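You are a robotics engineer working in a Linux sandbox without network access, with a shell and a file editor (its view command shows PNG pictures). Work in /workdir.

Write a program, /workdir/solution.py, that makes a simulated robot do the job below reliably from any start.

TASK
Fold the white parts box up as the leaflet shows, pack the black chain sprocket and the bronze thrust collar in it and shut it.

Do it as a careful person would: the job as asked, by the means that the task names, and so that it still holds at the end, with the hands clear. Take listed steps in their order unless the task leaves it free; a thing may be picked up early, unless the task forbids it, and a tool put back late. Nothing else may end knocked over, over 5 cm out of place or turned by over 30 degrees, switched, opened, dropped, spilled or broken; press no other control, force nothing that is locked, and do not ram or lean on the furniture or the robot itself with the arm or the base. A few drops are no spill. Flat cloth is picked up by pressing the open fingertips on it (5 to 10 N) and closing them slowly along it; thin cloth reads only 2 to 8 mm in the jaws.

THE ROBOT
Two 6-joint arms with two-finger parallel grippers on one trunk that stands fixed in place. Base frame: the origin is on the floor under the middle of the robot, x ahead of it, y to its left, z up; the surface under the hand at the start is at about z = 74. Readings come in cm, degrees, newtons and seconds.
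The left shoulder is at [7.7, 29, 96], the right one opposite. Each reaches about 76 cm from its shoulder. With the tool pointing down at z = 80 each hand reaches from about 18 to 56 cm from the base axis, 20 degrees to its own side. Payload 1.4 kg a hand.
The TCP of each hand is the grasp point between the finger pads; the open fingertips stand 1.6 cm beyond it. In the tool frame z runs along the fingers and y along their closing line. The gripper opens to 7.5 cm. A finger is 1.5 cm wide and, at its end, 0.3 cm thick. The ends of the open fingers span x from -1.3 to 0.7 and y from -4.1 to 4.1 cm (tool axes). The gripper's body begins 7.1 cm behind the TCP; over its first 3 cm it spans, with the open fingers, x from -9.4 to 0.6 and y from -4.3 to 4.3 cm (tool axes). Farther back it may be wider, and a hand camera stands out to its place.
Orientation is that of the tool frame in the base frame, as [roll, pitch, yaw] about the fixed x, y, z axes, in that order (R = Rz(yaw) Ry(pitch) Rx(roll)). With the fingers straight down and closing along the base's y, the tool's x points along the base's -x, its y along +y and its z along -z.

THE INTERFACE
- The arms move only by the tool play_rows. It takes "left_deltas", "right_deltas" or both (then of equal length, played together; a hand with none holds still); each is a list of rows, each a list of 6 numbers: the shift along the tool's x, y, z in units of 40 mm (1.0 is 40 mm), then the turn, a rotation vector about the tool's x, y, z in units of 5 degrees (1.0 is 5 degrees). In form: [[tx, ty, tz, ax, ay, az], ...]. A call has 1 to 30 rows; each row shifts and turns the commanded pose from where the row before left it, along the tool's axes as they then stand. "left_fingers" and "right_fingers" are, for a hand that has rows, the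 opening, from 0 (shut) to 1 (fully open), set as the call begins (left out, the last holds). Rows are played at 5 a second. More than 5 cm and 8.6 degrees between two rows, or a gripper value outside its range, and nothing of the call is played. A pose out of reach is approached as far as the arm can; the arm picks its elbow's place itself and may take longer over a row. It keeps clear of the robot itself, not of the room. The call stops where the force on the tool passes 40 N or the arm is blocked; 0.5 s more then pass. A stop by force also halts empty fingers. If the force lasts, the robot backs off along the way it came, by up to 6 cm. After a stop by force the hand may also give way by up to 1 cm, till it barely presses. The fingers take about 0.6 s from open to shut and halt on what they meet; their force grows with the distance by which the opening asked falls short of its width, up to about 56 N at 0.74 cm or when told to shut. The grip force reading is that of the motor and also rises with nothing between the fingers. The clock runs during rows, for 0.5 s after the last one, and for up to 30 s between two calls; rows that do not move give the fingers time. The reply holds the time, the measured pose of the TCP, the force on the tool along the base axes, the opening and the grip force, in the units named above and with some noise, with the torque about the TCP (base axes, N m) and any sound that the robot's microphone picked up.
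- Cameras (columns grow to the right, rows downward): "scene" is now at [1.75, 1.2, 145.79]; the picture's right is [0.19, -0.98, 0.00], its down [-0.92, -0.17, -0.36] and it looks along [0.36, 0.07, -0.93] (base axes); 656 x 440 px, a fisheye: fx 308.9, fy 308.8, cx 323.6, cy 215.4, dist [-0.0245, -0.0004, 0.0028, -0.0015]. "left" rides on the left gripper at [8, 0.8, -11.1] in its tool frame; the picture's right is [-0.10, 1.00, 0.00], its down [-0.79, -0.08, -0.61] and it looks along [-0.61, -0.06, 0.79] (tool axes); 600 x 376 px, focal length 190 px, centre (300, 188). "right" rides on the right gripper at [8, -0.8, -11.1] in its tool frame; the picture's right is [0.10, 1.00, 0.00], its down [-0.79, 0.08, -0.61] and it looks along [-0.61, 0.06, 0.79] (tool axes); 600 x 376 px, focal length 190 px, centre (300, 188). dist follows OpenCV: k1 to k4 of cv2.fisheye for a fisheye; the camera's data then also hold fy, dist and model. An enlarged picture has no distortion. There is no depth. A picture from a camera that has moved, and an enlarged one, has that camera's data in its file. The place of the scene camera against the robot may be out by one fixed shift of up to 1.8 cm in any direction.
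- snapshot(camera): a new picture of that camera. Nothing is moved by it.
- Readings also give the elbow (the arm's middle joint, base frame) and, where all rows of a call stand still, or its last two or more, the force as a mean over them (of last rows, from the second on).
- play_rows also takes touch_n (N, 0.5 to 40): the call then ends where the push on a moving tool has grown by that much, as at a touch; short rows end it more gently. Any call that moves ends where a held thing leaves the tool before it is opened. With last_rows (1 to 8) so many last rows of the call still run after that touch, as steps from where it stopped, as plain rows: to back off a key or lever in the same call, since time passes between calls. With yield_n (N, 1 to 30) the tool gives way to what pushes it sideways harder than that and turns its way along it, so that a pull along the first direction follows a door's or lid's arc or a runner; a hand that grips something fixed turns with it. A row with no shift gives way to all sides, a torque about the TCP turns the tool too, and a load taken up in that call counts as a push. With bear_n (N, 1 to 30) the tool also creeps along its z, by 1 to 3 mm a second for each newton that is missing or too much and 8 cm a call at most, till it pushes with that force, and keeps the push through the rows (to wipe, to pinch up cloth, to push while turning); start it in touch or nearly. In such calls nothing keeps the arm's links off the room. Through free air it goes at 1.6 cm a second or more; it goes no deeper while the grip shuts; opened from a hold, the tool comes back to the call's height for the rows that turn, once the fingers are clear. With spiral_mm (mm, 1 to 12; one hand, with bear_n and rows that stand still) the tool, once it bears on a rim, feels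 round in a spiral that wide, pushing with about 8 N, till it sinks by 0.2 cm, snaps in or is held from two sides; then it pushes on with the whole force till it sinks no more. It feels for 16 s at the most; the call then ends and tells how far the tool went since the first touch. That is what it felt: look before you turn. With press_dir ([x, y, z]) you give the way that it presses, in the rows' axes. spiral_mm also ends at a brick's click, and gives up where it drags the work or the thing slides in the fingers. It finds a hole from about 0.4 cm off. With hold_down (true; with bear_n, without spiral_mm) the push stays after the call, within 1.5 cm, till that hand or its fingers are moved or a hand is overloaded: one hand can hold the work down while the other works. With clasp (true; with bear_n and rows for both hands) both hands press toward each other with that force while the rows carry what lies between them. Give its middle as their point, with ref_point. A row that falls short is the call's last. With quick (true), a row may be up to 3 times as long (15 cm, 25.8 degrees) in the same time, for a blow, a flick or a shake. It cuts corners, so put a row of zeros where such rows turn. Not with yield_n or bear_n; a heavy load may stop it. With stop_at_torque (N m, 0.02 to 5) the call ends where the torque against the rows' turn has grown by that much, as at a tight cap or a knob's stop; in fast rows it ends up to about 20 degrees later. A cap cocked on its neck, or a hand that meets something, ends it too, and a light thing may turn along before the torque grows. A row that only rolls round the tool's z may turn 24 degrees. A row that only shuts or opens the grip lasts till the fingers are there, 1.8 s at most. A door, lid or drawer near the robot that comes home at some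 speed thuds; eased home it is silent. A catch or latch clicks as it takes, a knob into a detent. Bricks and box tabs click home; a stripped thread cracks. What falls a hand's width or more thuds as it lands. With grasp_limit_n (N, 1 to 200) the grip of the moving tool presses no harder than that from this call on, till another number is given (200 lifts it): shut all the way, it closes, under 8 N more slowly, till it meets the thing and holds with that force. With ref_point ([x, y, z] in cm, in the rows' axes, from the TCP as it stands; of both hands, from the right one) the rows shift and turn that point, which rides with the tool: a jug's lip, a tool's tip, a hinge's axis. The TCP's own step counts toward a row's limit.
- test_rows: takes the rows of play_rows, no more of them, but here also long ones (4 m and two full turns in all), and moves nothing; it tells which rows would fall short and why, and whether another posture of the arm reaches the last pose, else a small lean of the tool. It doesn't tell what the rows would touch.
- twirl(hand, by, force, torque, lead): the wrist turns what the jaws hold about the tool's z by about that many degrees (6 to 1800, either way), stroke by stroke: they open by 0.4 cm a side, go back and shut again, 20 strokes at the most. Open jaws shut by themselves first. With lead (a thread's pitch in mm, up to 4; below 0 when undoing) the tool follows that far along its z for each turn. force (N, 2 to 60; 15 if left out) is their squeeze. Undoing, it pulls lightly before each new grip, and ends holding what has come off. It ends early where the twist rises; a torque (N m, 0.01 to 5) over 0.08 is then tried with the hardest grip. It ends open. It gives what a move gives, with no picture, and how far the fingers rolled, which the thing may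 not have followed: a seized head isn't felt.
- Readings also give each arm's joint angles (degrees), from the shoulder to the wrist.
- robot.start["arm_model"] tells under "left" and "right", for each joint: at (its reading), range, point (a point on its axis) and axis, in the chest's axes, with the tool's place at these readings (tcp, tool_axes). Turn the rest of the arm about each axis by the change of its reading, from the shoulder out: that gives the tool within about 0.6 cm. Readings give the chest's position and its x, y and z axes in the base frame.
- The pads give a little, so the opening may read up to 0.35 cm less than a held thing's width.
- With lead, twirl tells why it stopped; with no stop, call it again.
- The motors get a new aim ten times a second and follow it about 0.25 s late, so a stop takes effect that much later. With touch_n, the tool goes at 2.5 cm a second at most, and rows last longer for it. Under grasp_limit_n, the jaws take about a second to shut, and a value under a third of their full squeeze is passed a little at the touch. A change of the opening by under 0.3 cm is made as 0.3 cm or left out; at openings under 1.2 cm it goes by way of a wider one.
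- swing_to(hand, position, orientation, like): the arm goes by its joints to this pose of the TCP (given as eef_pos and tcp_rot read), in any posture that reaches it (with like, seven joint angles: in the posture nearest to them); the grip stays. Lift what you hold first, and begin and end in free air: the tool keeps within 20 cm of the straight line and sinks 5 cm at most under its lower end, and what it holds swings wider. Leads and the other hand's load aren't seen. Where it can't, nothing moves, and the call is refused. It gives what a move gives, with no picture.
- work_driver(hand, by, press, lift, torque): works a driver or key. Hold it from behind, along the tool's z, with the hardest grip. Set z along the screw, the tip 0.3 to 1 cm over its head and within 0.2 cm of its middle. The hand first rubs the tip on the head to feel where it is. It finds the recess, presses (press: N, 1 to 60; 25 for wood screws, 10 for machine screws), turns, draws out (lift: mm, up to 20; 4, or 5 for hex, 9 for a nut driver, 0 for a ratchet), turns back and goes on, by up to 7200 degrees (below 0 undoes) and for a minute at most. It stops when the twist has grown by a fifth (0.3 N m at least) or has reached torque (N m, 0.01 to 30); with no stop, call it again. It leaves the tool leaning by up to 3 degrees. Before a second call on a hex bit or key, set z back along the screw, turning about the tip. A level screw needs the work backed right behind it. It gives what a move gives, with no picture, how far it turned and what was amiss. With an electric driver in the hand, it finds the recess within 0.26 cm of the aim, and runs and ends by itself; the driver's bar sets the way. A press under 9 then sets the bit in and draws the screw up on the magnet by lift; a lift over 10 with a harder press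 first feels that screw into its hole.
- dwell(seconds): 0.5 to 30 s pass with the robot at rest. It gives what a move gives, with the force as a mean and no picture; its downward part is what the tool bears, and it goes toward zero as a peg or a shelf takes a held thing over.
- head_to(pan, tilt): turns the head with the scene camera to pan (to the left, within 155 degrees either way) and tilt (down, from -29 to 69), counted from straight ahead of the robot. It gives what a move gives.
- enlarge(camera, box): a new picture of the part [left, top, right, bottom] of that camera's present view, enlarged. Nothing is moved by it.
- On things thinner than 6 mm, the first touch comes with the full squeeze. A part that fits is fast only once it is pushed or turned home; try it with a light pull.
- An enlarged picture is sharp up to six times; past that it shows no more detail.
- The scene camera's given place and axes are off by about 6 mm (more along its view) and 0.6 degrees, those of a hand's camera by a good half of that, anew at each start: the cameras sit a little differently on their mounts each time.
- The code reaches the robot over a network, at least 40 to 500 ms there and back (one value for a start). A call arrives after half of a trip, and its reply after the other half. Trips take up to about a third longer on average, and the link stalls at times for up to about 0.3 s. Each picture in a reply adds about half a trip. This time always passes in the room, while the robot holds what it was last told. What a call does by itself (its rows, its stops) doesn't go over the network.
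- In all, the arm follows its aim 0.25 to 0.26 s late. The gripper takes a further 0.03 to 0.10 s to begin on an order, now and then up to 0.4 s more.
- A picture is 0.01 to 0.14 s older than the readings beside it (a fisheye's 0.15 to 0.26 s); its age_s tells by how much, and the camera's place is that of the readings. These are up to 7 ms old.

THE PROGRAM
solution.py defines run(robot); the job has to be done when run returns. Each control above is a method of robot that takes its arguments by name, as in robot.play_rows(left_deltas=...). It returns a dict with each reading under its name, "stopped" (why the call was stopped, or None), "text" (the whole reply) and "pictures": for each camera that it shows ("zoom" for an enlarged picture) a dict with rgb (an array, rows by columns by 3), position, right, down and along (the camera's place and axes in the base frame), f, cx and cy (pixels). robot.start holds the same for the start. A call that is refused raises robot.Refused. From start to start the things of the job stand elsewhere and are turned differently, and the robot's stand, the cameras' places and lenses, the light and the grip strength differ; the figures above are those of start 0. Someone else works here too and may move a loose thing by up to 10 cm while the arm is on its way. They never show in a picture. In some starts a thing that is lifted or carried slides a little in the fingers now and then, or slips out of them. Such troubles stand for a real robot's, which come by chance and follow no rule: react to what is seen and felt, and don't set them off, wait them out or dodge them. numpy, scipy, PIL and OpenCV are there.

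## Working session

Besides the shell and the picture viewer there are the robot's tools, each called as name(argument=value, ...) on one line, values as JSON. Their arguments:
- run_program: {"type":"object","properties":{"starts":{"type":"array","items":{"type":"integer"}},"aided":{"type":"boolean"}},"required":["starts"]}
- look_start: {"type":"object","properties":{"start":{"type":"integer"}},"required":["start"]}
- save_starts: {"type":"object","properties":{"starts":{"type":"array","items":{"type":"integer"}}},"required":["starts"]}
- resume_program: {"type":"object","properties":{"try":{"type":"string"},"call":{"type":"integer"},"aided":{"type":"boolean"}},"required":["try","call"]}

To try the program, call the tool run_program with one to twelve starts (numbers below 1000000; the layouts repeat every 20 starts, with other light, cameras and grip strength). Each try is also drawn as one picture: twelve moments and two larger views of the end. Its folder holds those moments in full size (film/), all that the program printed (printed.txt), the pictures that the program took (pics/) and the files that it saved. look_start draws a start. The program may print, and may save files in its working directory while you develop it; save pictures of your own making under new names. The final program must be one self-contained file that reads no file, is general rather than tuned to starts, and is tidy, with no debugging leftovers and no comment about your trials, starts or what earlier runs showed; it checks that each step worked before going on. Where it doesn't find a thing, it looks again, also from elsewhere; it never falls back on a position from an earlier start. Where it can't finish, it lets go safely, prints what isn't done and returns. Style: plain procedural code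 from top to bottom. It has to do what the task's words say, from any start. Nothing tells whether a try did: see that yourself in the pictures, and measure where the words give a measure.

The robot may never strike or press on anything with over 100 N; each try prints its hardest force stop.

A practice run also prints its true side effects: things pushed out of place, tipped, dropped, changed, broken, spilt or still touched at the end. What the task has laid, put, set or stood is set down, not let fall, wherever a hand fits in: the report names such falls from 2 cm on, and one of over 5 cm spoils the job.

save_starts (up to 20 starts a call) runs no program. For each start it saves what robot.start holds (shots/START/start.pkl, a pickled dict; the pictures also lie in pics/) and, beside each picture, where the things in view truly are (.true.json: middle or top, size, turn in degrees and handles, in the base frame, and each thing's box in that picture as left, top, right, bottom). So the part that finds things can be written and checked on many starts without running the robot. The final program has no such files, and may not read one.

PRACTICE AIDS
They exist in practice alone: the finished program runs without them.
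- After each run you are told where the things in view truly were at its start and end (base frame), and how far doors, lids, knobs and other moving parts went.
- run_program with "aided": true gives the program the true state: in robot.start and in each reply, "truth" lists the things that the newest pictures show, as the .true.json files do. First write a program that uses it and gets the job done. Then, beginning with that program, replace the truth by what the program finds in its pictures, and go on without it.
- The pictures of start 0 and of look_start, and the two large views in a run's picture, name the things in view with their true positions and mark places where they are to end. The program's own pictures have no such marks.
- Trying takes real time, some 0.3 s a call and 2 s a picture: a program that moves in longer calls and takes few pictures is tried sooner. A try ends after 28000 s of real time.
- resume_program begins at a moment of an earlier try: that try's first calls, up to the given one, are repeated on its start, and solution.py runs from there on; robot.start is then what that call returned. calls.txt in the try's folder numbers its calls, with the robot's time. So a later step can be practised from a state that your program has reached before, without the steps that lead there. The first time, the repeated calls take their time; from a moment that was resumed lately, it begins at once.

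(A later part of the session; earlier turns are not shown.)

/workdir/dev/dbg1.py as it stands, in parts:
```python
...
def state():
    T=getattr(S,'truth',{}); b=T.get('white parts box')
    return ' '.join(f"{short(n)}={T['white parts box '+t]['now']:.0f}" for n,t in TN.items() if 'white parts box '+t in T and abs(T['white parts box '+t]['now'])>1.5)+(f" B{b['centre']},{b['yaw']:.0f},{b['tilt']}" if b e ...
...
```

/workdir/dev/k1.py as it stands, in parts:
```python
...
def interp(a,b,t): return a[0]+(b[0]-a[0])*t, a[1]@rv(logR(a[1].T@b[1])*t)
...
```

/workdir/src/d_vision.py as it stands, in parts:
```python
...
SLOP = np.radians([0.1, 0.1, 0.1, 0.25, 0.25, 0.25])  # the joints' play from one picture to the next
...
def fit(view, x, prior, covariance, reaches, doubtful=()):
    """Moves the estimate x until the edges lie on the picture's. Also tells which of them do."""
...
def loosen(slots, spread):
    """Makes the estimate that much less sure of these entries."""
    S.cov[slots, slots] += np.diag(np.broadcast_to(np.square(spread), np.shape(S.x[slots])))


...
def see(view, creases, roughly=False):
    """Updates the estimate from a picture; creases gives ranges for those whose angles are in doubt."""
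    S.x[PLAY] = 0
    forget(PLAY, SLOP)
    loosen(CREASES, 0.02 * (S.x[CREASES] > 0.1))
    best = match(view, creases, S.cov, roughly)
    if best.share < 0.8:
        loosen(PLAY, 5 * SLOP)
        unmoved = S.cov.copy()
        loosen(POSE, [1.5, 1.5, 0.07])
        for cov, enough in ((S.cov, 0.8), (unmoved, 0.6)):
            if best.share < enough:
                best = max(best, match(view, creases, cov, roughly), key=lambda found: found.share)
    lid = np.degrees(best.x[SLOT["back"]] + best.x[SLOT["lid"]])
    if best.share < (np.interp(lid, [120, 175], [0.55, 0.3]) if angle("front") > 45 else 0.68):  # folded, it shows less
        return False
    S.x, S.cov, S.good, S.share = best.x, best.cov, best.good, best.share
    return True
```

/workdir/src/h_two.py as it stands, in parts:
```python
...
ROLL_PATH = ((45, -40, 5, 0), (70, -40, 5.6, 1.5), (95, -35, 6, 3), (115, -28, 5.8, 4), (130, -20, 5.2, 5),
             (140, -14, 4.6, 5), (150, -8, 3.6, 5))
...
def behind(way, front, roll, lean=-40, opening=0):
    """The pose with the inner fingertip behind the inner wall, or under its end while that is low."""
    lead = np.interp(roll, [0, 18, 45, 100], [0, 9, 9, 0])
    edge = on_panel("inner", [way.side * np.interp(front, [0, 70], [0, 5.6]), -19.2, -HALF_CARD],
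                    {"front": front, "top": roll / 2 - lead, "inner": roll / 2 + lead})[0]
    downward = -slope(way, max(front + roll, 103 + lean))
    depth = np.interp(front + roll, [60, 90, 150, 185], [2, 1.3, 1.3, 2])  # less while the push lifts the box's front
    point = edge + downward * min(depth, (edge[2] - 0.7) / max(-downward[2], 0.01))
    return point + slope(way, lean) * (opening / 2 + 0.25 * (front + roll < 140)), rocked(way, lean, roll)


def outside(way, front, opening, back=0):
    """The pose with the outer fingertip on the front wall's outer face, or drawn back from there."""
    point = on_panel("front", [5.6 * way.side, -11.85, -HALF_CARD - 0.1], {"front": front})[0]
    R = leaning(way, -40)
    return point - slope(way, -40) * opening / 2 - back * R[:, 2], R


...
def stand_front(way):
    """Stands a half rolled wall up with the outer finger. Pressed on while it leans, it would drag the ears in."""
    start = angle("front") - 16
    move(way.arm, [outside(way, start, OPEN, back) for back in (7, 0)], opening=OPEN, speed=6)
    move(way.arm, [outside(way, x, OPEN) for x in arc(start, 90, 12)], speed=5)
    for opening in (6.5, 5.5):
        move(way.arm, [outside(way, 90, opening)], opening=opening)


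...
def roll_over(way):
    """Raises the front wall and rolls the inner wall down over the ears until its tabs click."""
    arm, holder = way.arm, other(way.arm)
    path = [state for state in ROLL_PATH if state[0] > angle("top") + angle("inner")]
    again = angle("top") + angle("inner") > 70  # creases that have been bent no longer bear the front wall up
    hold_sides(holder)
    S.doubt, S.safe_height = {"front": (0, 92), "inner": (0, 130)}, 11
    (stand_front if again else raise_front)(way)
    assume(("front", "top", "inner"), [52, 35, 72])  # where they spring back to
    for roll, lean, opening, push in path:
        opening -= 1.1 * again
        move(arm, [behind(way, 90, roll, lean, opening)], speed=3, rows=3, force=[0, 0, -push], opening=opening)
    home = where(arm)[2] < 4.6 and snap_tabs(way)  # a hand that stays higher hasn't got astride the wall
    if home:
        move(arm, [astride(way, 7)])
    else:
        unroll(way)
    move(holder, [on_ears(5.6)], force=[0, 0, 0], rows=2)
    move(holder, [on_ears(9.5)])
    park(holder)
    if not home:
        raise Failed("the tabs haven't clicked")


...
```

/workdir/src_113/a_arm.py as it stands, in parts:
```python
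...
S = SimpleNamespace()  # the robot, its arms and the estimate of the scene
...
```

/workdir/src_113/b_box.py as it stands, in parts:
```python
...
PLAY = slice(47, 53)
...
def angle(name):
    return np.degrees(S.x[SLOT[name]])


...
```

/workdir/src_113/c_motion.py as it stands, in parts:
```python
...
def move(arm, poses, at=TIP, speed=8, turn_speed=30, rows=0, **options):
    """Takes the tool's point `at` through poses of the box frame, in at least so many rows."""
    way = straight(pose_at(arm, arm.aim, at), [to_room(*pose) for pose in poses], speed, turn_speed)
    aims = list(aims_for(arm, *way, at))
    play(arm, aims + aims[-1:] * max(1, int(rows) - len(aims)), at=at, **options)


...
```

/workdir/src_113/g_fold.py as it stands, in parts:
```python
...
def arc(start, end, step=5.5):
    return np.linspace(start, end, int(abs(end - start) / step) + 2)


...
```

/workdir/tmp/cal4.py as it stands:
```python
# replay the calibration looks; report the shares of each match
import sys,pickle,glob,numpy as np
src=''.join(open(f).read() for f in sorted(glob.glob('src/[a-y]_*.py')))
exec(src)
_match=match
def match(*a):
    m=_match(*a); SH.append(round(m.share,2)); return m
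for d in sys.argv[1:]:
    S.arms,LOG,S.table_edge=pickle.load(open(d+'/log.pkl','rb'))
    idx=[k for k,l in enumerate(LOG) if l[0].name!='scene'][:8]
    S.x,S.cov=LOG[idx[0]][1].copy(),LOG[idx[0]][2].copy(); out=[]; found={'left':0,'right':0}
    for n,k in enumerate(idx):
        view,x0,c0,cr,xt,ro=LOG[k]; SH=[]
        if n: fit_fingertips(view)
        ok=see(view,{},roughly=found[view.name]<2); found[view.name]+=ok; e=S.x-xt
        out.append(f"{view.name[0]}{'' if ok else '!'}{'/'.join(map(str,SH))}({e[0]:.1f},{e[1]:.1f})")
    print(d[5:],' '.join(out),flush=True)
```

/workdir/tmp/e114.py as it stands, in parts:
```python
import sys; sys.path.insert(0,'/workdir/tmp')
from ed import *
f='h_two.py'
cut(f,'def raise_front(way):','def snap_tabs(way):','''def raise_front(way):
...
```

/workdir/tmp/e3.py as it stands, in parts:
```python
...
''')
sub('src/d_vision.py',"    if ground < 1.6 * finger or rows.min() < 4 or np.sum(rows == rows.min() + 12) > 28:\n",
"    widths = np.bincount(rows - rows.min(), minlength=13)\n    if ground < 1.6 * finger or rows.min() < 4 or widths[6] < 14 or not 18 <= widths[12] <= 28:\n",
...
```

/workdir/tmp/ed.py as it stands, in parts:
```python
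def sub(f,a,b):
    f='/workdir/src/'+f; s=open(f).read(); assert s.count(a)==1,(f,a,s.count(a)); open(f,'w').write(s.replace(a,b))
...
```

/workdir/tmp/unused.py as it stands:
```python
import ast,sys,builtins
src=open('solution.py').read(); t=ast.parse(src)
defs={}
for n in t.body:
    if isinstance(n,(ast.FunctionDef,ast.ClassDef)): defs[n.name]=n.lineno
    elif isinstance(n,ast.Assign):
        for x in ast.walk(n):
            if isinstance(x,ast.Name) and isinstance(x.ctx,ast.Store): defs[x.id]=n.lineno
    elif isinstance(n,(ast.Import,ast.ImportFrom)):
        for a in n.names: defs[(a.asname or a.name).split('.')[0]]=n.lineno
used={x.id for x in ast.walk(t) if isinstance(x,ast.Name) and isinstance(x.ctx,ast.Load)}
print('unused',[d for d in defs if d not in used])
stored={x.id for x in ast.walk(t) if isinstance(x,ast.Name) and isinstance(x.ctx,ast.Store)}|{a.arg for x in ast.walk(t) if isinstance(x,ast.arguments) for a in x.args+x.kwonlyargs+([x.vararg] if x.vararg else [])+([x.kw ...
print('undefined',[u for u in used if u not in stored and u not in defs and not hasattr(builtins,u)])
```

```bash
cd /workdir; cp tmp/d_vision_114.py src/d_vision.py; python3 - <<'EOF'
import sys; sys.path.insert(0,'/workdir/tmp')
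from ed import *
sub('d_vision.py','''    if best.share < 0.8:
        loosen(PLAY, 5 * SLOP)
''','''    if best.share < 0.8:
        firm = S.cov.copy()
        loosen(PLAY, 5 * SLOP)
''')
sub('d_vision.py','''key=lambda found: found.share)
    lid =''','''key=lambda found: found.share)
        if roughly:  # while a hand is still being learned, its errors are likelier than a box that has moved
            x, cov, _, good = fit(view, best.x, S.x, firm, (4, 3, 2))
            if good.sum() > 0.9 * best.good.sum():
                best.x, best.cov = x, cov
    lid =''')
f='h_two.py'
sub(f,'''way.side * np.interp(front, [0, 70], [0, 5.6]), -19.2''','''way.side * np.interp(front, [0, 70], [4.2, 5.6]), -19.2''')
sub(f,'''    path = [state for state in ROLL_PATH if state[0] > angle("top") + angle("inner")]
    again = angle("top") + angle("inner") > 70  #''','''    again = angle("top") + angle("inner") > 58  #''')
sub(f,'"inner": (0, 130)}, 11','"inner": (0, 88)}, 11')
sub(f,'''    for roll, lean, opening, push in path:
''','''    for roll, lean, opening, push in ROLL_PATH[2 * again:]:
''')
sub(f,'''arc(start, 90, 12)], speed=5)
    for opening in (6.5, 5.5):
        move(way.arm, [outside(way, 90, opening)], opening=opening)''','''arc(start, 98, 12)], speed=5)
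    for opening in (6.5, 5.5):
        move(way.arm, [outside(way, 98, opening)], opening=opening)''')
EOF
OMP_NUM_THREADS=1 python3 tmp/cal4.py runs/11[234]_start15[016] runs/11[24]_start16[59]; cat tmp/run_all.py | ./b.sh; tmp/all.sh > tmp/all.txt; grep "^==" tmp/all.txt
```

```text
112_start150 l0.99(-0.2,0.2) l0.73/0.8(-0.4,0.2) l0.97(-0.4,0.4) l0.95(-0.3,0.5) r0.99(-0.5,0.3) r0.8(-0.4,0.4) r0.99(-0.4,0.5) r1.0(-0.4,0.5)
113_start151 l0.99(-1.0,-0.7) l0.83(-1.2,-0.7) l1.0(-1.2,-0.4) l0.86(-1.5,-0.4) r0.49/1.0(-0.8,0.3) r0.95(-0.7,0.4) r1.0(-0.6,0.6) r0.84(-0.5,0.6)
113_start156 l0.99(-0.7,-0.3) l0.89(-0.8,-0.1) l0.99(-0.7,-0.2) l0.95(-0.9,-0.2) r0.99(-0.6,0.4) r0.49/0.94(-1.2,0.1) r1.0(-0.5,-0.1) r0.62/1.0(-1.1,-0.0)
114_start150 l0.99(-0.1,0.2) l0.69/0.8(0.1,-0.1) l0.92(-0.0,0.2) l0.79/0.99(-0.5,-0.3) r0.99(-0.7,-0.3) r0.79/0.79(-0.5,-0.1) r0.99(-0.5,0.2) r0.98(-0.5,0.2)
114_start151 l0.99(-1.0,-0.7) l0.68/0.96(-1.6,-0.2) l0.98(-1.5,-0.0) l0.38/0.86(-2.1,-0.6) r0.51/1.0(-0.7,0.3) r0.95(-0.7,0.3) r1.0(-0.6,0.4) r0.85(-0.6,0.6)
114_start156 l0.98(-0.7,-0.3) l0.89(-0.7,-0.0) l0.99(-0.7,-0.1) l0.95(-0.9,-0.1) r0.99(-0.9,-0.0) r0.88(-0.8,-0.0) r1.0(-0.8,0.0) r1.0(-0.8,-0.0)
112_start165 l1.0(2.9,0.0) l0.44/0.85(3.6,-0.8) l1.0(3.2,-1.0) l0.01/1.0(2.0,-1.1) r0.9(1.8,-1.2) r!0.64/0.64(1.8,-1.2) r0.97(2.0,-1.0) r!0.44/0.44/0.44(2.0,-1.0)
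112_start169 l1.0(-0.9,0.7) l0.71/0.91(-1.1,0.7) l1.0(-1.1,0.7) l0.91(-1.6,0.6) r0.99(-1.7,0.5) r0.91(-1.8,0.4) r1.0(-1.8,0.4) r0.93(-1.8,0.2)
114_start165 l1.0(2.9,0.0) l0.88(3.2,-0.3) l1.0(3.3,-0.7) l1.0(3.2,-0.7) r0.92(3.1,-1.2) r!0.64/0.66(3.1,-1.2) r0.96(3.3,-1.1) r!0.42/0.46/0.46(3.3,-1.1)
== 0: drags 0 carries 3 | 935s 411 shut_lid lid l cpu 0.1
== 1: drags 1 carries 3 | 950s 418 shut_lid lid l cpu 0.1
== 2: drags 0 carries 3 | 925s 408 shut_lid lid l cpu 0.1
== 3: drags 1 carries 3 | 946s 417 shut_lid lid l cpu 0.1
== 4: drags 1 carries 4 | 949s 419 shut_lid lid l cpu 1.3
== 5: drags 0 carries 4 | 948s 414 shut_lid lid l cpu 0.1
== 6: drags 1 carries 4 | 959s 423 shut_lid lid l cpu 0.1
== 7: drags 1 carries 3 | 948s 417 shut_lid lid l cpu 0.1
== 8: drags 1 carries 5 | 967s 428 shut_lid lid l cpu 0.1
== 9: drags 1 carries 4 | 942s 419 shut_lid lid l cpu 1.3
== 10: drags 0 carries 4 | 928s 409 shut_lid lid l cpu 0.1
== 11: drags 1 carries 4 | 945s 416 shut_lid lid l cpu 0.1
== 12: drags 0 carries 4 | 946s 416 shut_lid lid l cpu 0.1
== 13: drags 0 carries 3 | 935s 408 shut_lid lid l cpu 0.1
== 14: drags 1 carries 3 | 937s 410 shut_lid lid l cpu 0.1
== 15: drags 1 carries 4 | 956s 421 shut_lid lid l cpu 0.1
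== 16: drags 1 carries 4 | 953s 421 shut_lid lid l cpu 0.1
== 17: drags 1 carries 3 | 954s 418 shut_lid lid l cpu 0.1
== 18: drags 1 carries 8 | 1031s 453 shut_lid lid r cpu 1.2
== 19: drags 1 carries 3 | 951s 418 shut_lid lid l cpu 0.1
```

```bash
cd /workdir; cat src/[a-z]_*.py > solution.py; python3 tmp/unused.py; awk 'length>120{print FILENAME": "FNR": "length}' solution.py; python3 -m pyflakes solution.py 2>&1 | head; python3 -c "import solution"; grep -n "open(\|truth\|trace\|pickle" solution.py; wc -l solution.py; rm -rf src_115; cp -r src src_115; cp solution.py tmp/final_115.py; sed -n '/^def raise_front/,/^def roll_front/p' solution.py
```

```text
unused ['run']
undefined []
python3.13: No module named pyflakes
1988 solution.py
def raise_front(way):
    """Gets the inner fingertip behind the inner wall and lifts the front wall by it."""
    arm, front, roll = way.arm, angle("front"), angle("top") + angle("inner")
    point, R = behind(way, front, roll)
    move(arm, [(point + [0, -4, 5], R)], opening=0, rows=6)
    move(arm, [(point + [0, -2.5, 0.8], R), (point, R)], speed=6)
    states = [(x, roll + (x - front) / 5) for x in arc(front, 70, 12)]
    move(arm, [behind(way, *state) for state in states], speed=5)
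    for opening in (2.5, 5):
        move(arm, [behind(way, *states[-1], opening=opening)], opening=opening)


def stand_front(way):
    """Stands a half rolled wall up with the outer finger. Pressed on while it leans, it would drag the ears in."""
    start = angle("front") - 16
    move(way.arm, [outside(way, start, OPEN, back) for back in (7, 0)], opening=OPEN, speed=6)
    move(way.arm, [outside(way, x, OPEN) for x in arc(start, 98, 12)], speed=5)
    for opening in (6.5, 5.5):
        move(way.arm, [outside(way, 98, opening)], opening=opening)


def snap_tabs(way):
    """Bears on the wall's top and pinches the wall again and again till the tabs drop in. Tells whether they did."""
    arm, (point, R) = way.arm, astride(way)
    top, S.heard = (point + R @ (PLATE - TIP), R), ""
    move(arm, [astride(way, 0.3)], opening=0, rows=8, force=[0, 0, -3], grasp_limit_n=15)
    for push, squeeze in ((15, 20), (22, 20), (22, 30), (26, 20), (26, 45)) + ((3, 55), (29, 30), (29, 45)) * 5:
        for opening, force in ((0, push), (1.5, max(push, 15))):  # tabs that bear on the floor slide only unloaded
            with suppress(Failed):
                move(arm, [top], PLATE, 1, rows=5, force=[0, 0, -force], opening=opening, grasp_limit_n=squeeze)
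        if "click" in S.heard or arm.opening > 4:  # fingers that stay apart hold a wall that is jammed on the ears
            break
    move(arm, [top], PLATE, rows=3, force=[0, 0, 0])
    move(arm, [astride(way)], opening=3, rows=3)
    return "click" in S.heard


def unroll(way):
    """Lets the wall spring back. It would stay wedged in the fingers unless they open all the way."""
    for roll, lean, opening, _ in ROLL_PATH[:1:-1]:
        move(way.arm, [behind(way, 90, roll, lean, opening)], opening=opening, force=[0, 0, 0])
    point, R = behind(way, 65, roll, lean, OPEN)
    move(way.arm, [(point, R)], opening=OPEN, rows=4)
    move(way.arm, [(point - 6 * R[:, 2], R)], speed=4)


def roll_over(way):
    """Raises the front wall and rolls the inner wall down over the ears until its tabs click."""
    arm, holder = way.arm, other(way.arm)
    again = angle("top") + angle("inner") > 58  # creases that have been bent no longer bear the front wall up
    hold_sides(holder)
    S.doubt, S.safe_height = {"front": (0, 92), "inner": (0, 88)}, 11
    (stand_front if again else raise_front)(way)
    assume(("front", "top", "inner"), [52, 35, 72])  # where they spring back to
    for roll, lean, opening, push in ROLL_PATH[2 * again:]:
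        opening -= 1.1 * again
        move(arm, [behind(way, 90, roll, lean, opening)], speed=3, rows=3, force=[0, 0, -push], opening=opening)
    home = where(arm)[2] < 4.6 and snap_tabs(way)  # a hand that stays higher hasn't got astride the wall
    if home:
        move(arm, [astride(way, 7)])
    else:
        unroll(way)
    move(holder, [on_ears(5.6)], force=[0, 0, 0], rows=2)
    move(holder, [on_ears(9.5)])
    park(holder)
    if not home:
        raise Failed("the tabs haven't clicked")


def roll_front(ways):
```

run_program(starts=[180,181,182,183,184,185,186,187,188,189,190,191])

```text
start 180: the program ran to its end; ended at 1099 s after 568 calls; force stops 1, the hardest at 40 N; side effects: none; picture: runs/115_start180/film.png
truly, at the start (base frame, cm): white parts box middle [39.0, 14.9, 74.1], turned 6.0 degrees; black chain sprocket middle [40.5, -20.7, 74.8], turned -58.0 degrees; white parts box inside top [39.0, 15.1, 74.3], turned 6.0 degrees; bronze thrust collar middle [61.5, -8.5, 74.8], turned -108.0 degrees; white parts box left side middle [28.7, 13.7, 74.1], turned to -0.0 degrees (shut 90.0, open 0.0); white parts box left front ear middle [29.8, 3.5, 74.1], turned to -0.0 degrees (shut 90.0, open 0.0); white parts box left back ear middle [27.6, 23.9, 74.1], turned to 0.0 degrees (shut 90.0, open 0.0); white parts box front wall middle [40.2, 4.5, 74.1], turned to -0.0 degrees (shut 90.0, open 0.0); white parts box back wall middle [37.9, 25.3, 74.1], turned to -0.0 degrees (shut 90.0, open 0.0); white parts box wall top middle [40.5, 1.5, 74.1], turned to -0.0 degrees (shut 90.0, open 0.0); white parts box inner wall middle [40.9, -1.6, 74.1], turned to -0.0 degrees (shut 90.0, open 0.0); white parts box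 right side middle [49.4, 16.0, 74.1], turned to -0.0 degrees (shut 90.0, open 0.0); white parts box right front ear middle [50.5, 5.8, 74.1], turned to -0.0 degrees (shut 90.0, open 0.0); white parts box left lid wing middle [27.5, 34.4, 74.1], turned to 0.0 degrees (shut 90.0, open 0.0); white parts box right back ear middle [48.2, 26.2, 74.1], turned to 0.0 degrees (shut 90.0, open 0.0); white parts box lid middle [36.8, 35.1, 74.1], turned to 0.0 degrees (shut 90.0, open 0.0)
truly, at the end (base frame, cm): white parts box middle [40.1, -4.8, 74.1], turned 8.0 degrees; black chain sprocket middle [37.6, -5.8, 75.1], turned -20.0 degrees; white parts box inside top [40.1, -4.6, 74.3], turned 8.0 degrees; bronze thrust collar middle [43.4, -7.0, 75.1], turned -31.0 degrees; white parts box wall top middle [41.1, -12.1, 79.7], turned to 86.3 degrees (shut 90.0, open 0.0); white parts box front wall middle [41.2, -12.4, 76.9], turned to 89.5 degrees (shut 90.0, open 0.0); white parts box inner wall middle [41.1, -11.7, 77.0], turned to 92.9 degrees (shut 90.0, open 0.0); white parts box lid flap middle [41.0, -11.3, 76.8], turned to 85.4 degrees (shut 90.0, open 0.0); white parts box left side middle [32.5, -5.9, 76.9], turned to 90.2 degrees (shut 90.0, open 0.0); white parts box left lid wing middle [33.0, -5.3, 77.3], turned to 93.5 degrees (shut 90.0, open 0.0); white parts box lid middle [40.0, -4.1, 79.4], turned to 94.4 degrees (shut 90.0, open 0.0); white parts box left back ear middle [34.4, 1.8, 76.9], turned to 89.5 degrees (shut 90.0, open 0.0); white parts box back wall middle [39.0, 2.9, 76.9], turned to 87.8 degrees (shut 90.0, open 0.0); white parts box right back ear middle [43.8, 3.1, 76.9], turned to 89.5 degrees (shut 90.0, open 0.0); white parts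 box right lid wing middle [47.0, -3.4, 77.3], turned to 93.7 degrees (shut 90.0, open 0.0); white parts box right side middle [47.7, -3.7, 76.9], turned to 89.6 degrees (shut 90.0, open 0.0)
truly, parts that move: white parts box left side turns from 90 (shut) to 0 (open) degrees: -0 at the start, -0 to 134.5 on the way, 90.2 at the end; white parts box left front ear turns from 90 (shut) to 0 (open) degrees: -0 at the start, -0.6 to 146.5 on the way, 89.6 at the end; white parts box left back ear turns from 90 (shut) to 0 (open) degrees: 0 at the start, -0.6 to 150.6 on the way, 89.5 at the end; white parts box front wall turns from 90 (shut) to 0 (open) degrees: -0 at the start, -0.1 to 90.5 on the way, 89.5 at the end; white parts box back wall turns from 90 (shut) to 0 (open) degrees: -0 at the start, -2 to 90.5 on the way, 87.8 at the end; white parts box wall top turns from 90 (shut) to 0 (open) degrees: -0 at the start, -0.3 to 87.8 on the way, 86.3 at the end; white parts box inner wall turns from 90 (shut) to 0 (open) degrees: -0 at the start, -0 to 127.4 on the way, 92.9 at the end; white parts box right side turns from 90 (shut) to 0 (open) degrees: -0 at the start, -0 to 128.3 on the way, 89.6 at the end
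The box is folded, packed and shut.

start 181: the program ran to its end; ended at 1296 s after 612 calls; force stops 0; side effects: none; picture: runs/115_start181/film.png
truly, at the start (base frame, cm): white parts box middle [43.1, 10.2, 74.1], turned 0.0 degrees; black chain sprocket middle [53.2, -16.7, 74.8], turned -79.0 degrees; white parts box inside top [43.1, 10.4, 74.3], turned 0.0 degrees; bronze thrust collar middle [38.2, -13.7, 74.8], turned 54.0 degrees; white parts box left side middle [32.7, 10.3, 74.1], turned to -0.0 degrees (shut 90.0, open 0.0); white parts box left back ear middle [32.8, 20.5, 74.1], turned to 0.0 degrees (shut 90.0, open 0.0); white parts box left front ear middle [32.7, 0.0, 74.1], turned to -0.0 degrees (shut 90.0, open 0.0); white parts box back wall middle [43.2, 20.7, 74.1], turned to -0.0 degrees (shut 90.0, open 0.0); white parts box front wall middle [43.1, -0.2, 74.1], turned to -0.0 degrees (shut 90.0, open 0.0); white parts box left lid wing middle [33.9, 30.9, 74.1], turned to 0.0 degrees (shut 90.0, open 0.0); white parts box wall top middle [43.1, -3.3, 74.1], turned to -0.0 degrees (shut 90.0, open 0.0); white parts box lid middle [43.2, 30.6, 74.1], turned to 0.0 degrees (shut 90.0, open 0.0); white parts box right side middle [53.5, 10.2, 74.1], turned to -0.0 degrees (shut 90.0, open 0.0); white parts box inner wall middle [43.1, -6.3, 74.1], turned to -0.0 degrees (shut 90.0, open 0.0); white parts box right back ear middle [53.6, 20.4, 74.1], turned to 0.0 degrees (shut 90.0, open 0.0); white parts box right front ear middle [53.5, -0.1, 74.1], turned to -0.0 degrees (shut 90.0, open 0.0)
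truly, at the end (base frame, cm): white parts box middle [40.7, -1.7, 74.1], turned 2.0 degrees; black chain sprocket middle [37.6, -1.7, 75.1], turned -71.0 degrees; white parts box inside top [40.7, -1.5, 74.3], turned 2.0 degrees; bronze thrust collar middle [43.7, -4.4, 75.1], turned 122.0 degrees; white parts box wall top middle [41.0, -9.1, 79.6], turned to 92.8 degrees (shut 90.0, open 0.0); white parts box front wall middle [41.0, -9.4, 76.9], turned to 89.5 degrees (shut 90.0, open 0.0); white parts box inner wall middle [41.0, -8.7, 76.9], turned to 86.4 degrees (shut 90.0, open 0.0); white parts box lid flap middle [41.0, -8.2, 76.8], turned to 85.2 degrees (shut 90.0, open 0.0); white parts box left back ear middle [35.7, 5.4, 76.9], turned to 89.5 degrees (shut 90.0, open 0.0); white parts box back wall middle [40.4, 6.1, 76.9], turned to 87.9 degrees (shut 90.0, open 0.0); white parts box left side middle [33.1, -2.0, 76.9], turned to 89.6 degrees (shut 90.0, open 0.0); white parts box right back ear middle [45.2, 5.8, 76.9], turned to 89.5 degrees (shut 90.0, open 0.0); white parts box left lid wing middle [33.7, -1.5, 77.2], turned to 93.9 degrees (shut 90.0, open 0.0); white parts box lid middle [40.7, -1.0, 79.3], turned to 94.5 degrees (shut 90.0, open 0.0)
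truly, parts that move: white parts box left side turns from 90 (shut) to 0 (open) degrees: -0 at the start, -0 to 127.7 on the way, 89.6 at the end; white parts box left back ear turns from 90 (shut) to 0 (open) degrees: 0 at the start, 0 to 150.8 on the way, 89.5 at the end; white parts box left front ear turns from 90 (shut) to 0 (open) degrees: -0 at the start, -0 to 146.5 on the way, 89.6 at the end; white parts box back wall turns from 90 (shut) to 0 (open) degrees: -0 at the start, -2.5 to 90.5 on the way, 87.9 at the end; white parts box front wall turns from 90 (shut) to 0 (open) degrees: -0 at the start, -0.3 to 90.5 on the way, 89.5 at the end; white parts box left lid wing turns from 90 (shut) to 0 (open) degrees: 0 at the start, 0 to 159.9 on the way, 93.9 at the end; white parts box wall top turns from 90 (shut) to 0 (open) degrees: -0 at the start, -0.5 to 93.2 on the way, 92.8 at the end; white parts box lid turns from 90 (shut) to 0 (open) degrees: 0 at the start, -0.3 to 94.5 on the way, 94.5 at the end
the part isn't in the fingers; trying again
The box is folded, packed and shut.

start 182: the program ran to its end; ended at 1186 s after 599 calls; force stops 0; side effects: none; picture: runs/115_start182/film.png
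truly, at the start (base frame, cm): white parts box middle [40.1, 18.2, 74.1], turned 12.0 degrees; black chain sprocket middle [61.0, -10.1, 74.8], turned -148.0 degrees; white parts box inside top [40.0, 18.3, 74.3], turned 12.0 degrees; bronze thrust collar middle [41.4, -17.6, 74.8], turned 171.0 degrees; white parts box left side middle [29.9, 16.0, 74.1], turned to -0.0 degrees (shut 90.0, open 0.0); white parts box left front ear middle [32.0, 6.0, 74.1], turned to -0.0 degrees (shut 90.0, open 0.0); white parts box left back ear middle [27.8, 26.1, 74.1], turned to 0.0 degrees (shut 90.0, open 0.0); white parts box front wall middle [42.2, 8.0, 74.1], turned to -0.0 degrees (shut 90.0, open 0.0); white parts box wall top middle [42.9, 4.9, 74.1], turned to -0.0 degrees (shut 90.0, open 0.0); white parts box back wall middle [37.9, 28.4, 74.1], turned to -0.0 degrees (shut 90.0, open 0.0); white parts box inner wall middle [43.5, 2.0, 74.1], turned to -0.0 degrees (shut 90.0, open 0.0); white parts box right side middle [50.3, 20.3, 74.1], turned to -0.0 degrees (shut 90.0, open 0.0); white parts box left lid wing middle [26.7, 36.4, 74.1], turned to 0.0 degrees (shut 90.0, open 0.0); white parts box right front ear middle [52.4, 10.3, 74.1], turned to -0.0 degrees (shut 90.0, open 0.0); white parts box right back ear middle [48.1, 30.4, 74.1], turned to 0.0 degrees (shut 90.0, open 0.0); white parts box lid middle [35.9, 38.1, 74.1], turned to 0.0 degrees (shut 90.0, open 0.0)
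truly, at the end (base frame, cm): white parts box middle [39.5, -9.3, 74.1], turned 1.0 degrees; black chain sprocket middle [36.7, -9.8, 75.1], turned -79.0 degrees; white parts box inside top [39.5, -9.2, 74.3], turned 1.0 degrees; white parts box wall top middle [39.7, -16.7, 79.7], turned to 84.3 degrees (shut 90.0, open 0.0); white parts box front wall middle [39.7, -17.0, 76.9], turned to 89.5 degrees (shut 90.0, open 0.0); white parts box inner wall middle [39.7, -16.3, 77.0], turned to 94.9 degrees (shut 90.0, open 0.0); white parts box lid flap middle [39.7, -15.9, 76.7], turned to 85.0 degrees (shut 90.0, open 0.0); white parts box left side middle [31.9, -9.5, 76.9], turned to 89.7 degrees (shut 90.0, open 0.0); white parts box left lid wing middle [32.5, -9.0, 77.2], turned to 93.2 degrees (shut 90.0, open 0.0); white parts box lid middle [39.5, -8.6, 79.3], turned to 94.8 degrees (shut 90.0, open 0.0); white parts box right side middle [47.2, -9.2, 76.9], turned to 90.3 degrees (shut 90.0, open 0.0); white parts box left back ear middle [34.7, -2.1, 76.9], turned to 89.5 degrees (shut 90.0, open 0.0); white parts box back wall middle [39.4, -1.6, 76.9], turned to 87.9 degrees (shut 90.0, open 0.0)
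truly, parts that move: white parts box left side turns from 90 (shut) to 0 (open) degrees: -0 at the start, -0 to 133.8 on the way, 89.7 at the end; white parts box left front ear turns from 90 (shut) to 0 (open) degrees: -0 at the start, -0 to 146.4 on the way, 89.6 at the end; white parts box left back ear turns from 90 (shut) to 0 (open) degrees: 0 at the start, 0 to 150.5 on the way, 89.5 at the end; white parts box front wall turns from 90 (shut) to 0 (open) degrees: -0 at the start, -0.1 to 90.5 on the way, 89.5 at the end; white parts box wall top turns from 90 (shut) to 0 (open) degrees: -0 at the start, -0.4 to 86.1 on the way, 84.3 at the end; white parts box back wall turns from 90 (shut) to 0 (open) degrees: -0 at the start, -1.8 to 90.5 on the way, 87.9 at the end; white parts box inner wall turns from 90 (shut) to 0 (open) degrees: -0 at the start, -0 to 132 on the way, 94.9 at the end; white parts box right side turns from 90 (shut) to 0 (open) degrees: -0 at the start, -0 to 134 on the way, 90.3 at the end
the lid isn't seen over the box; trying again
The box is folded, packed and shut.

start 183: the program ran to its end; ended at 1223 s after 594 calls; force stops 1, the hardest at 40 N; side effects: none; picture: runs/115_start183/film.png
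truly, at the start (base frame, cm): white parts box middle [38.8, 12.5, 74.1], turned 9.0 degrees; black chain sprocket middle [24.8, -1.0, 74.8], turned -110.0 degrees; white parts box inside top [38.7, 12.7, 74.3], turned 9.0 degrees; bronze thrust collar middle [42.0, -20.7, 74.8], turned -63.0 degrees; white parts box back wall middle [37.1, 22.8, 74.1], turned to -0.0 degrees (shut 90.0, open 0.0); white parts box left side middle [28.5, 10.8, 74.1], turned to -0.0 degrees (shut 90.0, open 0.0); white parts box left back ear middle [26.8, 20.9, 74.1], turned to 0.0 degrees (shut 90.0, open 0.0); white parts box right side middle [49.0, 14.2, 74.1], turned to -0.0 degrees (shut 90.0, open 0.0); white parts box right back ear middle [47.3, 24.3, 74.1], turned to 0.0 degrees (shut 90.0, open 0.0); white parts box front wall middle [40.5, 2.2, 74.1], turned to -0.0 degrees (shut 90.0, open 0.0); white parts box lid middle [35.4, 32.6, 74.1], turned to 0.0 degrees (shut 90.0, open 0.0); white parts box left front ear middle [30.2, 0.7, 74.1], turned to -0.0 degrees (shut 90.0, open 0.0); white parts box wall top middle [41.0, -0.8, 74.1], turned to -0.0 degrees (shut 90.0, open 0.0); white parts box left lid wing middle [26.2, 31.4, 74.1], turned to 0.0 degrees (shut 90.0, open 0.0); white parts box right front ear middle [50.7, 4.1, 74.1], turned to -0.0 degrees (shut 90.0, open 0.0); white parts box right lid wing middle [44.6, 34.4, 74.1], turned to 0.0 degrees (shut 90.0, open 0.0)
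truly, at the end (base frame, cm): white parts box middle [43.6, -0.7, 74.1], turned 13.0 degrees; black chain sprocket middle [40.7, -1.3, 75.1], turned 114.0 degrees; white parts box inside top [43.5, -0.5, 74.3], turned 13.0 degrees; bronze thrust collar middle [45.9, 2.4, 75.1], turned 161.0 degrees; white parts box wall top middle [45.3, -7.9, 79.7], turned to 86.5 degrees (shut 90.0, open 0.0); white parts box left back ear middle [37.4, 5.4, 76.9], turned to 89.5 degrees (shut 90.0, open 0.0); white parts box back wall middle [41.8, 6.9, 76.9], turned to 87.8 degrees (shut 90.0, open 0.0); white parts box front wall middle [45.3, -8.2, 76.9], turned to 89.5 degrees (shut 90.0, open 0.0); white parts box inner wall middle [45.2, -7.5, 77.0], turned to 92.8 degrees (shut 90.0, open 0.0); white parts box lid flap middle [45.1, -7.0, 76.8], turned to 85.4 degrees (shut 90.0, open 0.0); white parts box right back ear middle [46.5, 7.5, 76.9], turned to 89.5 degrees (shut 90.0, open 0.0); white parts box left side middle [36.2, -2.4, 76.9], turned to 90.5 degrees (shut 90.0, open 0.0); white parts box left lid wing middle [36.6, -1.8, 77.3], turned to 94.2 degrees (shut 90.0, open 0.0); white parts box lid middle [43.4, 0.0, 79.4], turned to 94.4 degrees (shut 90.0, open 0.0)
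truly, parts that move: white parts box back wall turns from 90 (shut) to 0 (open) degrees: -0 at the start, -1.8 to 90.5 on the way, 87.8 at the end; white parts box left side turns from 90 (shut) to 0 (open) degrees: -0 at the start, -0 to 131.5 on the way, 90.5 at the end; white parts box left back ear turns from 90 (shut) to 0 (open) degrees: 0 at the start, 0 to 150.4 on the way, 89.5 at the end; white parts box right side turns from 90 (shut) to 0 (open) degrees: -0 at the start, -0 to 127.7 on the way, 89.6 at the end; white parts box right back ear turns from 90 (shut) to 0 (open) degrees: 0 at the start, 0 to 150.9 on the way, 89.5 at the end; white parts box front wall turns from 90 (shut) to 0 (open) degrees: -0 at the start, -0.2 to 90.5 on the way, 89.5 at the end; white parts box lid turns from 90 (shut) to 0 (open) degrees: 0 at the start, -0.1 to 94.4 on the way, 94.4 at the end; white parts box left front ear turns from 90 (shut) to 0 (open) degrees: -0 at the start, -0 to 146 on the way, 89.6 at the end
The box is folded, packed and shut.

start 184: the program ran to its end; ended at 1335 s after 611 calls; force stops 0; side effects: none; picture: runs/115_start184/film.png
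truly, at the start (base frame, cm): white parts box middle [31.2, 20.7, 74.1], turned -15.0 degrees; black chain sprocket middle [46.9, -11.2, 74.8], turned -50.0 degrees; white parts box inside top [31.3, 20.9, 74.3], turned -15.0 degrees; bronze thrust collar middle [56.2, 1.5, 74.8], turned -129.0 degrees; white parts box back wall middle [33.9, 30.8, 74.1], turned to -0.0 degrees (shut 90.0, open 0.0); white parts box right back ear middle [43.9, 28.0, 74.1], turned to 0.0 degrees (shut 90.0, open 0.0); white parts box lid middle [36.4, 40.4, 74.1], turned to 0.0 degrees (shut 90.0, open 0.0); white parts box right lid wing middle [45.5, 38.3, 74.1], turned to 0.0 degrees (shut 90.0, open 0.0); white parts box right side middle [41.3, 18.1, 74.1], turned to -0.0 degrees (shut 90.0, open 0.0); white parts box left back ear middle [23.8, 33.3, 74.1], turned to 0.0 degrees (shut 90.0, open 0.0); white parts box left lid wing middle [27.5, 43.1, 74.1], turned to 0.0 degrees (shut 90.0, open 0.0); white parts box left side middle [21.2, 23.4, 74.1], turned to -0.0 degrees (shut 90.0, open 0.0); white parts box lid flap middle [38.8, 49.5, 74.1], turned to 0.0 degrees (shut 90.0, open 0.0); white parts box front wall middle [28.6, 10.7, 74.1], turned to -0.0 degrees (shut 90.0, open 0.0); white parts box right front ear middle [38.7, 8.2, 74.1], turned to -0.0 degrees (shut 90.0, open 0.0); box leaflet middle [63.2, 42.4, 87.3], turned -89.0 degrees
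truly, at the end (base frame, cm): white parts box middle [37.3, -6.3, 74.1], turned -6.0 degrees; black chain sprocket middle [34.5, -6.4, 75.1], turned -10.0 degrees; white parts box inside top [37.3, -6.1, 74.3], turned -6.0 degrees; bronze thrust collar middle [39.8, -9.3, 75.1], turned -61.0 degrees; white parts box wall top middle [36.5, -13.6, 79.7], turned to 82.5 degrees (shut 90.0, open 0.0); white parts box front wall middle [36.5, -13.9, 76.9], turned to 89.5 degrees (shut 90.0, open 0.0); white parts box inner wall middle [36.5, -13.2, 77.0], turned to 96.7 degrees (shut 90.0, open 0.0); white parts box lid flap middle [36.6, -12.8, 77.2], turned to 86.8 degrees (shut 90.0, open 0.0); white parts box lid middle [37.3, -5.6, 79.5], turned to 93.1 degrees (shut 90.0, open 0.0); white parts box left side middle [29.6, -5.5, 76.9], turned to 89.4 degrees (shut 90.0, open 0.0); white parts box left lid wing middle [30.3, -5.2, 77.4], turned to 94.3 degrees (shut 90.0, open 0.0); box leaflet middle [63.2, 42.4, 87.3], turned -89.0 degrees; white parts box right lid wing middle [44.3, -6.6, 77.4], turned to 93.8 degrees (shut 90.0, open 0.0); white parts box right side middle [44.9, -7.1, 76.9], turned to 89.7 degrees (shut 90.0, open 0.0); white parts box left back ear middle [33.3, 1.5, 76.9], turned to 89.5 degrees (shut 90.0, open 0.0); white parts box back wall middle [38.1, 1.4, 76.9], turned to 87.8 degrees (shut 90.0, open 0.0)
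truly, parts that move: white parts box back wall turns from 90 (shut) to 0 (open) degrees: -0 at the start, -2.5 to 90.5 on the way, 87.8 at the end; white parts box right back ear turns from 90 (shut) to 0 (open) degrees: 0 at the start, 0 to 146.6 on the way, 89.5 at the end; white parts box lid turns from 90 (shut) to 0 (open) degrees: 0 at the start, -0.3 to 93.1 on the way, 93.1 at the end; white parts box right lid wing turns from 90 (shut) to 0 (open) degrees: 0 at the start, 0 to 159.3 on the way, 93.8 at the end; white parts box right side turns from 90 (shut) to 0 (open) degrees: -0 at the start, -0 to 133.9 on the way, 89.7 at the end; white parts box left back ear turns from 90 (shut) to 0 (open) degrees: 0 at the start, 0 to 149.6 on the way, 89.5 at the end; white parts box left lid wing turns from 90 (shut) to 0 (open) degrees: 0 at the start, 0 to 160.3 on the way, 94.3 at the end; white parts box left side turns from 90 (shut) to 0 (open) degrees: -0 at the start, -0 to 132.3 on the way, 89.4 at the end
the part isn't in the fingers; trying again
The box is folded, packed and shut.

start 185: the program ran to its end; ended at 1240 s after 617 calls; force stops 0; side effects: none; picture: runs/115_start185/film.png
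truly, at the start (base frame, cm): white parts box middle [38.7, 28.8, 74.1], turned 0.0 degrees; black chain sprocket middle [41.0, 1.5, 74.8], turned -163.0 degrees; white parts box inside top [38.7, 29.0, 74.3], turned 0.0 degrees; bronze thrust collar middle [30.7, -0.3, 74.8], turned 179.0 degrees; white parts box left side middle [28.3, 28.9, 74.1], turned to -0.0 degrees (shut 90.0, open 0.0); white parts box left back ear middle [28.3, 39.1, 74.1], turned to 0.0 degrees (shut 90.0, open 0.0); white parts box back wall middle [38.7, 39.3, 74.1], turned to -0.0 degrees (shut 90.0, open 0.0); white parts box left front ear middle [28.3, 18.6, 74.1], turned to -0.0 degrees (shut 90.0, open 0.0); white parts box front wall middle [38.7, 18.4, 74.1], turned to -0.0 degrees (shut 90.0, open 0.0); white parts box wall top middle [38.7, 15.3, 74.1], turned to -0.0 degrees (shut 90.0, open 0.0); white parts box right side middle [49.1, 28.8, 74.1], turned to -0.0 degrees (shut 90.0, open 0.0); white parts box right back ear middle [49.1, 39.1, 74.1], turned to 0.0 degrees (shut 90.0, open 0.0); white parts box inner wall middle [38.6, 12.3, 74.1], turned to -0.0 degrees (shut 90.0, open 0.0); white parts box right front ear middle [49.1, 18.6, 74.1], turned to -0.0 degrees (shut 90.0, open 0.0); white parts box left lid wing middle [29.4, 49.5, 74.1], turned to 0.0 degrees (shut 90.0, open 0.0); white parts box lid middle [38.7, 49.2, 74.1], turned to 0.0 degrees (shut 90.0, open 0.0)
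truly, at the end (base frame, cm): white parts box middle [39.5, 2.2, 74.1], turned 7.0 degrees; black chain sprocket middle [36.8, 1.1, 75.1], turned -110.0 degrees; white parts box inside top [39.4, 2.3, 74.3], turned 7.0 degrees; bronze thrust collar middle [42.6, -0.2, 75.1], turned -152.0 degrees; white parts box left back ear middle [33.8, 8.8, 76.9], turned to 89.4 degrees (shut 90.0, open 0.0); white parts box back wall middle [38.5, 9.9, 76.9], turned to 87.6 degrees (shut 90.0, open 0.0); white parts box right back ear middle [43.2, 10.1, 76.9], turned to 89.4 degrees (shut 90.0, open 0.0); white parts box wall top middle [40.4, -5.1, 79.7], turned to 88.8 degrees (shut 90.0, open 0.0); white parts box front wall middle [40.4, -5.5, 76.9], turned to 89.5 degrees (shut 90.0, open 0.0); white parts box lid flap middle [40.3, -4.3, 77.7], turned to 88.6 degrees (shut 90.0, open 0.0); white parts box inner wall middle [40.4, -4.7, 76.9], turned to 90.5 degrees (shut 90.0, open 0.0); white parts box lid middle [39.4, 2.9, 79.8], turned to 91.0 degrees (shut 90.0, open 0.0); white parts box left lid wing middle [32.4, 1.6, 77.7], turned to 93.1 degrees (shut 90.0, open 0.0); white parts box left side middle [31.8, 1.2, 76.9], turned to 89.2 degrees (shut 90.0, open 0.0); white parts box right lid wing middle [46.5, 3.4, 77.7], turned to 91.4 degrees (shut 90.0, open 0.0); box leaflet middle [69.4, 34.3, 87.3], turned -91.0 degrees
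truly, parts that move: white parts box left side turns from 90 (shut) to 0 (open) degrees: -0 at the start, -0 to 127.9 on the way, 89.2 at the end; white parts box left back ear turns from 90 (shut) to 0 (open) degrees: 0 at the start, 0 to 150.3 on the way, 89.4 at the end; white parts box back wall turns from 90 (shut) to 0 (open) degrees: -0 at the start, -5.3 to 90.5 on the way, 87.6 at the end; white parts box left front ear turns from 90 (shut) to 0 (open) degrees: -0 at the start, -0 to 147 on the way, 89.6 at the end; white parts box front wall turns from 90 (shut) to 0 (open) degrees: -0 at the start, -0.2 to 90.6 on the way, 89.5 at the end; white parts box wall top turns from 90 (shut) to 0 (open) degrees: -0 at the start, -0.3 to 90.3 on the way, 88.8 at the end; white parts box right side turns from 90 (shut) to 0 (open) degrees: -0 at the start, -0 to 134.7 on the way, 89.2 at the end; white parts box right back ear turns from 90 (shut) to 0 (open) degrees: 0 at the start, -0.8 to 150.3 on the way, 89.4 at the end
The box is folded, packed and shut.

start 186: the program ran to its end; ended at 1149 s after 583 calls; force stops 0; side effects: none; picture: runs/115_start186/film.png
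truly, at the start (base frame, cm): white parts box middle [39.1, 4.6, 74.1], turned 0.0 degrees; black chain sprocket middle [34.1, -24.8, 74.8], turned -45.0 degrees; white parts box inside top [39.1, 4.8, 74.3], turned 0.0 degrees; bronze thrust collar middle [52.1, -18.4, 74.8], turned 160.0 degrees; white parts box left side middle [28.7, 4.6, 74.1], turned to -0.0 degrees (shut 90.0, open 0.0); white parts box left back ear middle [28.7, 14.9, 74.1], turned to 0.0 degrees (shut 90.0, open 0.0); white parts box back wall middle [39.1, 15.0, 74.1], turned to -0.0 degrees (shut 90.0, open 0.0); white parts box left front ear middle [28.7, -5.6, 74.1], turned to -0.0 degrees (shut 90.0, open 0.0); white parts box front wall middle [39.1, -5.8, 74.1], turned to -0.0 degrees (shut 90.0, open 0.0); white parts box left lid wing middle [29.9, 25.3, 74.1], turned to 0.0 degrees (shut 90.0, open 0.0); white parts box right side middle [49.5, 4.6, 74.1], turned to -0.0 degrees (shut 90.0, open 0.0); white parts box lid middle [39.2, 24.9, 74.1], turned to 0.0 degrees (shut 90.0, open 0.0); white parts box wall top middle [39.1, -8.9, 74.1], turned to -0.0 degrees (shut 90.0, open 0.0); white parts box right back ear middle [49.5, 14.8, 74.1], turned to 0.0 degrees (shut 90.0, open 0.0); white parts box inner wall middle [39.1, -12.0, 74.1], turned to -0.0 degrees (shut 90.0, open 0.0); white parts box right front ear middle [49.5, -5.7, 74.1], turned to -0.0 degrees (shut 90.0, open 0.0)
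truly, at the end (base frame, cm): white parts box middle [44.6, -2.4, 74.1], turned 13.0 degrees; black chain sprocket middle [41.8, -3.1, 75.1], turned -134.0 degrees; white parts box inside top [44.6, -2.3, 74.3], turned 13.0 degrees; bronze thrust collar middle [47.2, 0.5, 75.1], turned 37.0 degrees; white parts box wall top middle [46.3, -9.6, 79.7], turned to 79.5 degrees (shut 90.0, open 0.0); white parts box front wall middle [46.4, -9.9, 76.9], turned to 89.6 degrees (shut 90.0, open 0.0); white parts box inner wall middle [46.2, -9.2, 77.1], turned to 99.7 degrees (shut 90.0, open 0.0); white parts box lid flap middle [46.1, -8.8, 77.0], turned to 86.2 degrees (shut 90.0, open 0.0); white parts box left side middle [37.2, -4.2, 76.9], turned to 89.5 degrees (shut 90.0, open 0.0); white parts box left lid wing middle [37.7, -3.6, 77.4], turned to 93.6 degrees (shut 90.0, open 0.0); white parts box left back ear middle [38.3, 3.6, 76.9], turned to 89.5 degrees (shut 90.0, open 0.0); white parts box back wall middle [42.8, 5.1, 76.9], turned to 87.8 degrees (shut 90.0, open 0.0); white parts box right back ear middle [47.6, 5.8, 76.9], turned to 89.7 degrees (shut 90.0, open 0.0); white parts box lid middle [44.5, -1.7, 79.5], turned to 93.7 degrees (shut 90.0, open 0.0); box leaflet middle [64.4, 18.3, 87.3], turned -83.0 degrees
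truly, parts that move: white parts box left side turns from 90 (shut) to 0 (open) degrees: -0 at the start, -0 to 129.2 on the way, 89.5 at the end; white parts box left back ear turns from 90 (shut) to 0 (open) degrees: 0 at the start, 0 to 150.8 on the way, 89.5 at the end; white parts box back wall turns from 90 (shut) to 0 (open) degrees: -0 at the start, -3.3 to 90.5 on the way, 87.8 at the end; white parts box left front ear turns from 90 (shut) to 0 (open) degrees: -0 at the start, -0 to 145.7 on the way, 89.6 at the end; white parts box front wall turns from 90 (shut) to 0 (open) degrees: -0 at the start, -0.1 to 90.5 on the way, 89.6 at the end; white parts box left lid wing turns from 90 (shut) to 0 (open) degrees: 0 at the start, 0 to 159.8 on the way, 93.6 at the end; white parts box right side turns from 90 (shut) to 0 (open) degrees: -0 at the start, -0 to 127.1 on the way, 89.5 at the end; white parts box lid turns from 90 (shut) to 0 (open) degrees: 0 at the start, -0.3 to 93.7 on the way, 93.7 at the end
the right hand stopped short: stopped in row 6 (right hand): the held thing left the tool; the commanded pose is now the measured one; trying again
The box is folded, packed and shut.

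start 187: the program ran to its end; ended at 1162 s after 601 calls; force stops 1, the hardest at 40 N; side effects: none; picture: runs/115_start187/film.png
truly, at the start (base frame, cm): white parts box middle [43.4, 20.5, 74.1], turned 14.0 degrees; black chain sprocket middle [38.4, -17.7, 74.8], turned -134.0 degrees; white parts box inside top [43.4, 20.6, 74.3], turned 14.0 degrees; bronze thrust collar middle [50.3, -17.9, 74.8], turned -113.0 degrees; white parts box left lid wing middle [29.5, 38.3, 74.1], turned to 0.0 degrees (shut 90.0, open 0.0); white parts box lid flap middle [36.4, 49.4, 74.1], turned to 0.0 degrees (shut 90.0, open 0.0); white parts box lid middle [38.6, 40.2, 74.1], turned to 0.0 degrees (shut 90.0, open 0.0); white parts box left back ear middle [30.9, 28.0, 74.1], turned to 0.0 degrees (shut 90.0, open 0.0); white parts box right lid wing middle [47.6, 42.7, 74.1], turned to 0.0 degrees (shut 90.0, open 0.0); white parts box back wall middle [40.9, 30.6, 74.1], turned to -0.0 degrees (shut 90.0, open 0.0); white parts box right back ear middle [51.1, 32.9, 74.1], turned to 0.0 degrees (shut 90.0, open 0.0); white parts box left side middle [33.3, 18.0, 74.1], turned to -0.0 degrees (shut 90.0, open 0.0)
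truly, at the end (base frame, cm): white parts box middle [41.4, -4.2, 74.1], turned 7.0 degrees; black chain sprocket middle [38.5, -5.9, 75.1], turned -100.0 degrees; white parts box inside top [41.4, -4.0, 74.3], turned 7.0 degrees; bronze thrust collar middle [44.8, -7.1, 75.1], turned -30.0 degrees; white parts box wall top middle [42.4, -11.5, 79.7], turned to 90.5 degrees (shut 90.0, open 0.0); white parts box front wall middle [42.4, -11.8, 76.9], turned to 89.5 degrees (shut 90.0, open 0.0); white parts box inner wall middle [42.3, -11.1, 76.9], turned to 88.8 degrees (shut 90.0, open 0.0); white parts box lid flap middle [42.3, -10.7, 76.7], turned to 85.0 degrees (shut 90.0, open 0.0); white parts box left side middle [33.8, -5.2, 76.9], turned to 89.7 degrees (shut 90.0, open 0.0); white parts box left lid wing middle [34.3, -4.6, 77.2], turned to 92.9 degrees (shut 90.0, open 0.0); white parts box lid middle [41.3, -3.5, 79.3], turned to 94.8 degrees (shut 90.0, open 0.0); white parts box left back ear middle [35.8, 2.5, 76.9], turned to 89.5 degrees (shut 90.0, open 0.0); white parts box back wall middle [40.4, 3.5, 76.9], turned to 87.9 degrees (shut 90.0, open 0.0); white parts box right back ear middle [45.1, 3.7, 76.9], turned to 89.5 degrees (shut 90.0, open 0.0)
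truly, parts that move: white parts box left lid wing turns from 90 (shut) to 0 (open) degrees: 0 at the start, 0 to 158.8 on the way, 92.9 at the end; white parts box lid flap turns from 90 (shut) to 0 (open) degrees: 0 at the start, -25 to 106.4 on the way, 85 at the end; white parts box lid turns from 90 (shut) to 0 (open) degrees: 0 at the start, -0.3 to 94.8 on the way, 94.8 at the end; white parts box left back ear turns from 90 (shut) to 0 (open) degrees: 0 at the start, 0 to 150.8 on the way, 89.5 at the end; white parts box right lid wing turns from 90 (shut) to 0 (open) degrees: 0 at the start, 0 to 160 on the way, 93.8 at the end; white parts box back wall turns from 90 (shut) to 0 (open) degrees: -0 at the start, -1.9 to 90.5 on the way, 87.9 at the end; white parts box right back ear turns from 90 (shut) to 0 (open) degrees: 0 at the start, -1.9 to 151 on the way, 89.5 at the end; white parts box left side turns from 90 (shut) to 0 (open) degrees: -0 at the start, -0 to 131.8 on the way, 89.7 at the end
The box is folded, packed and shut.

start 188: the program ran to its end; ended at 1140 s after 564 calls; force stops 1, the hardest at 40 N; side effects: none; picture: runs/115_start188/film.png
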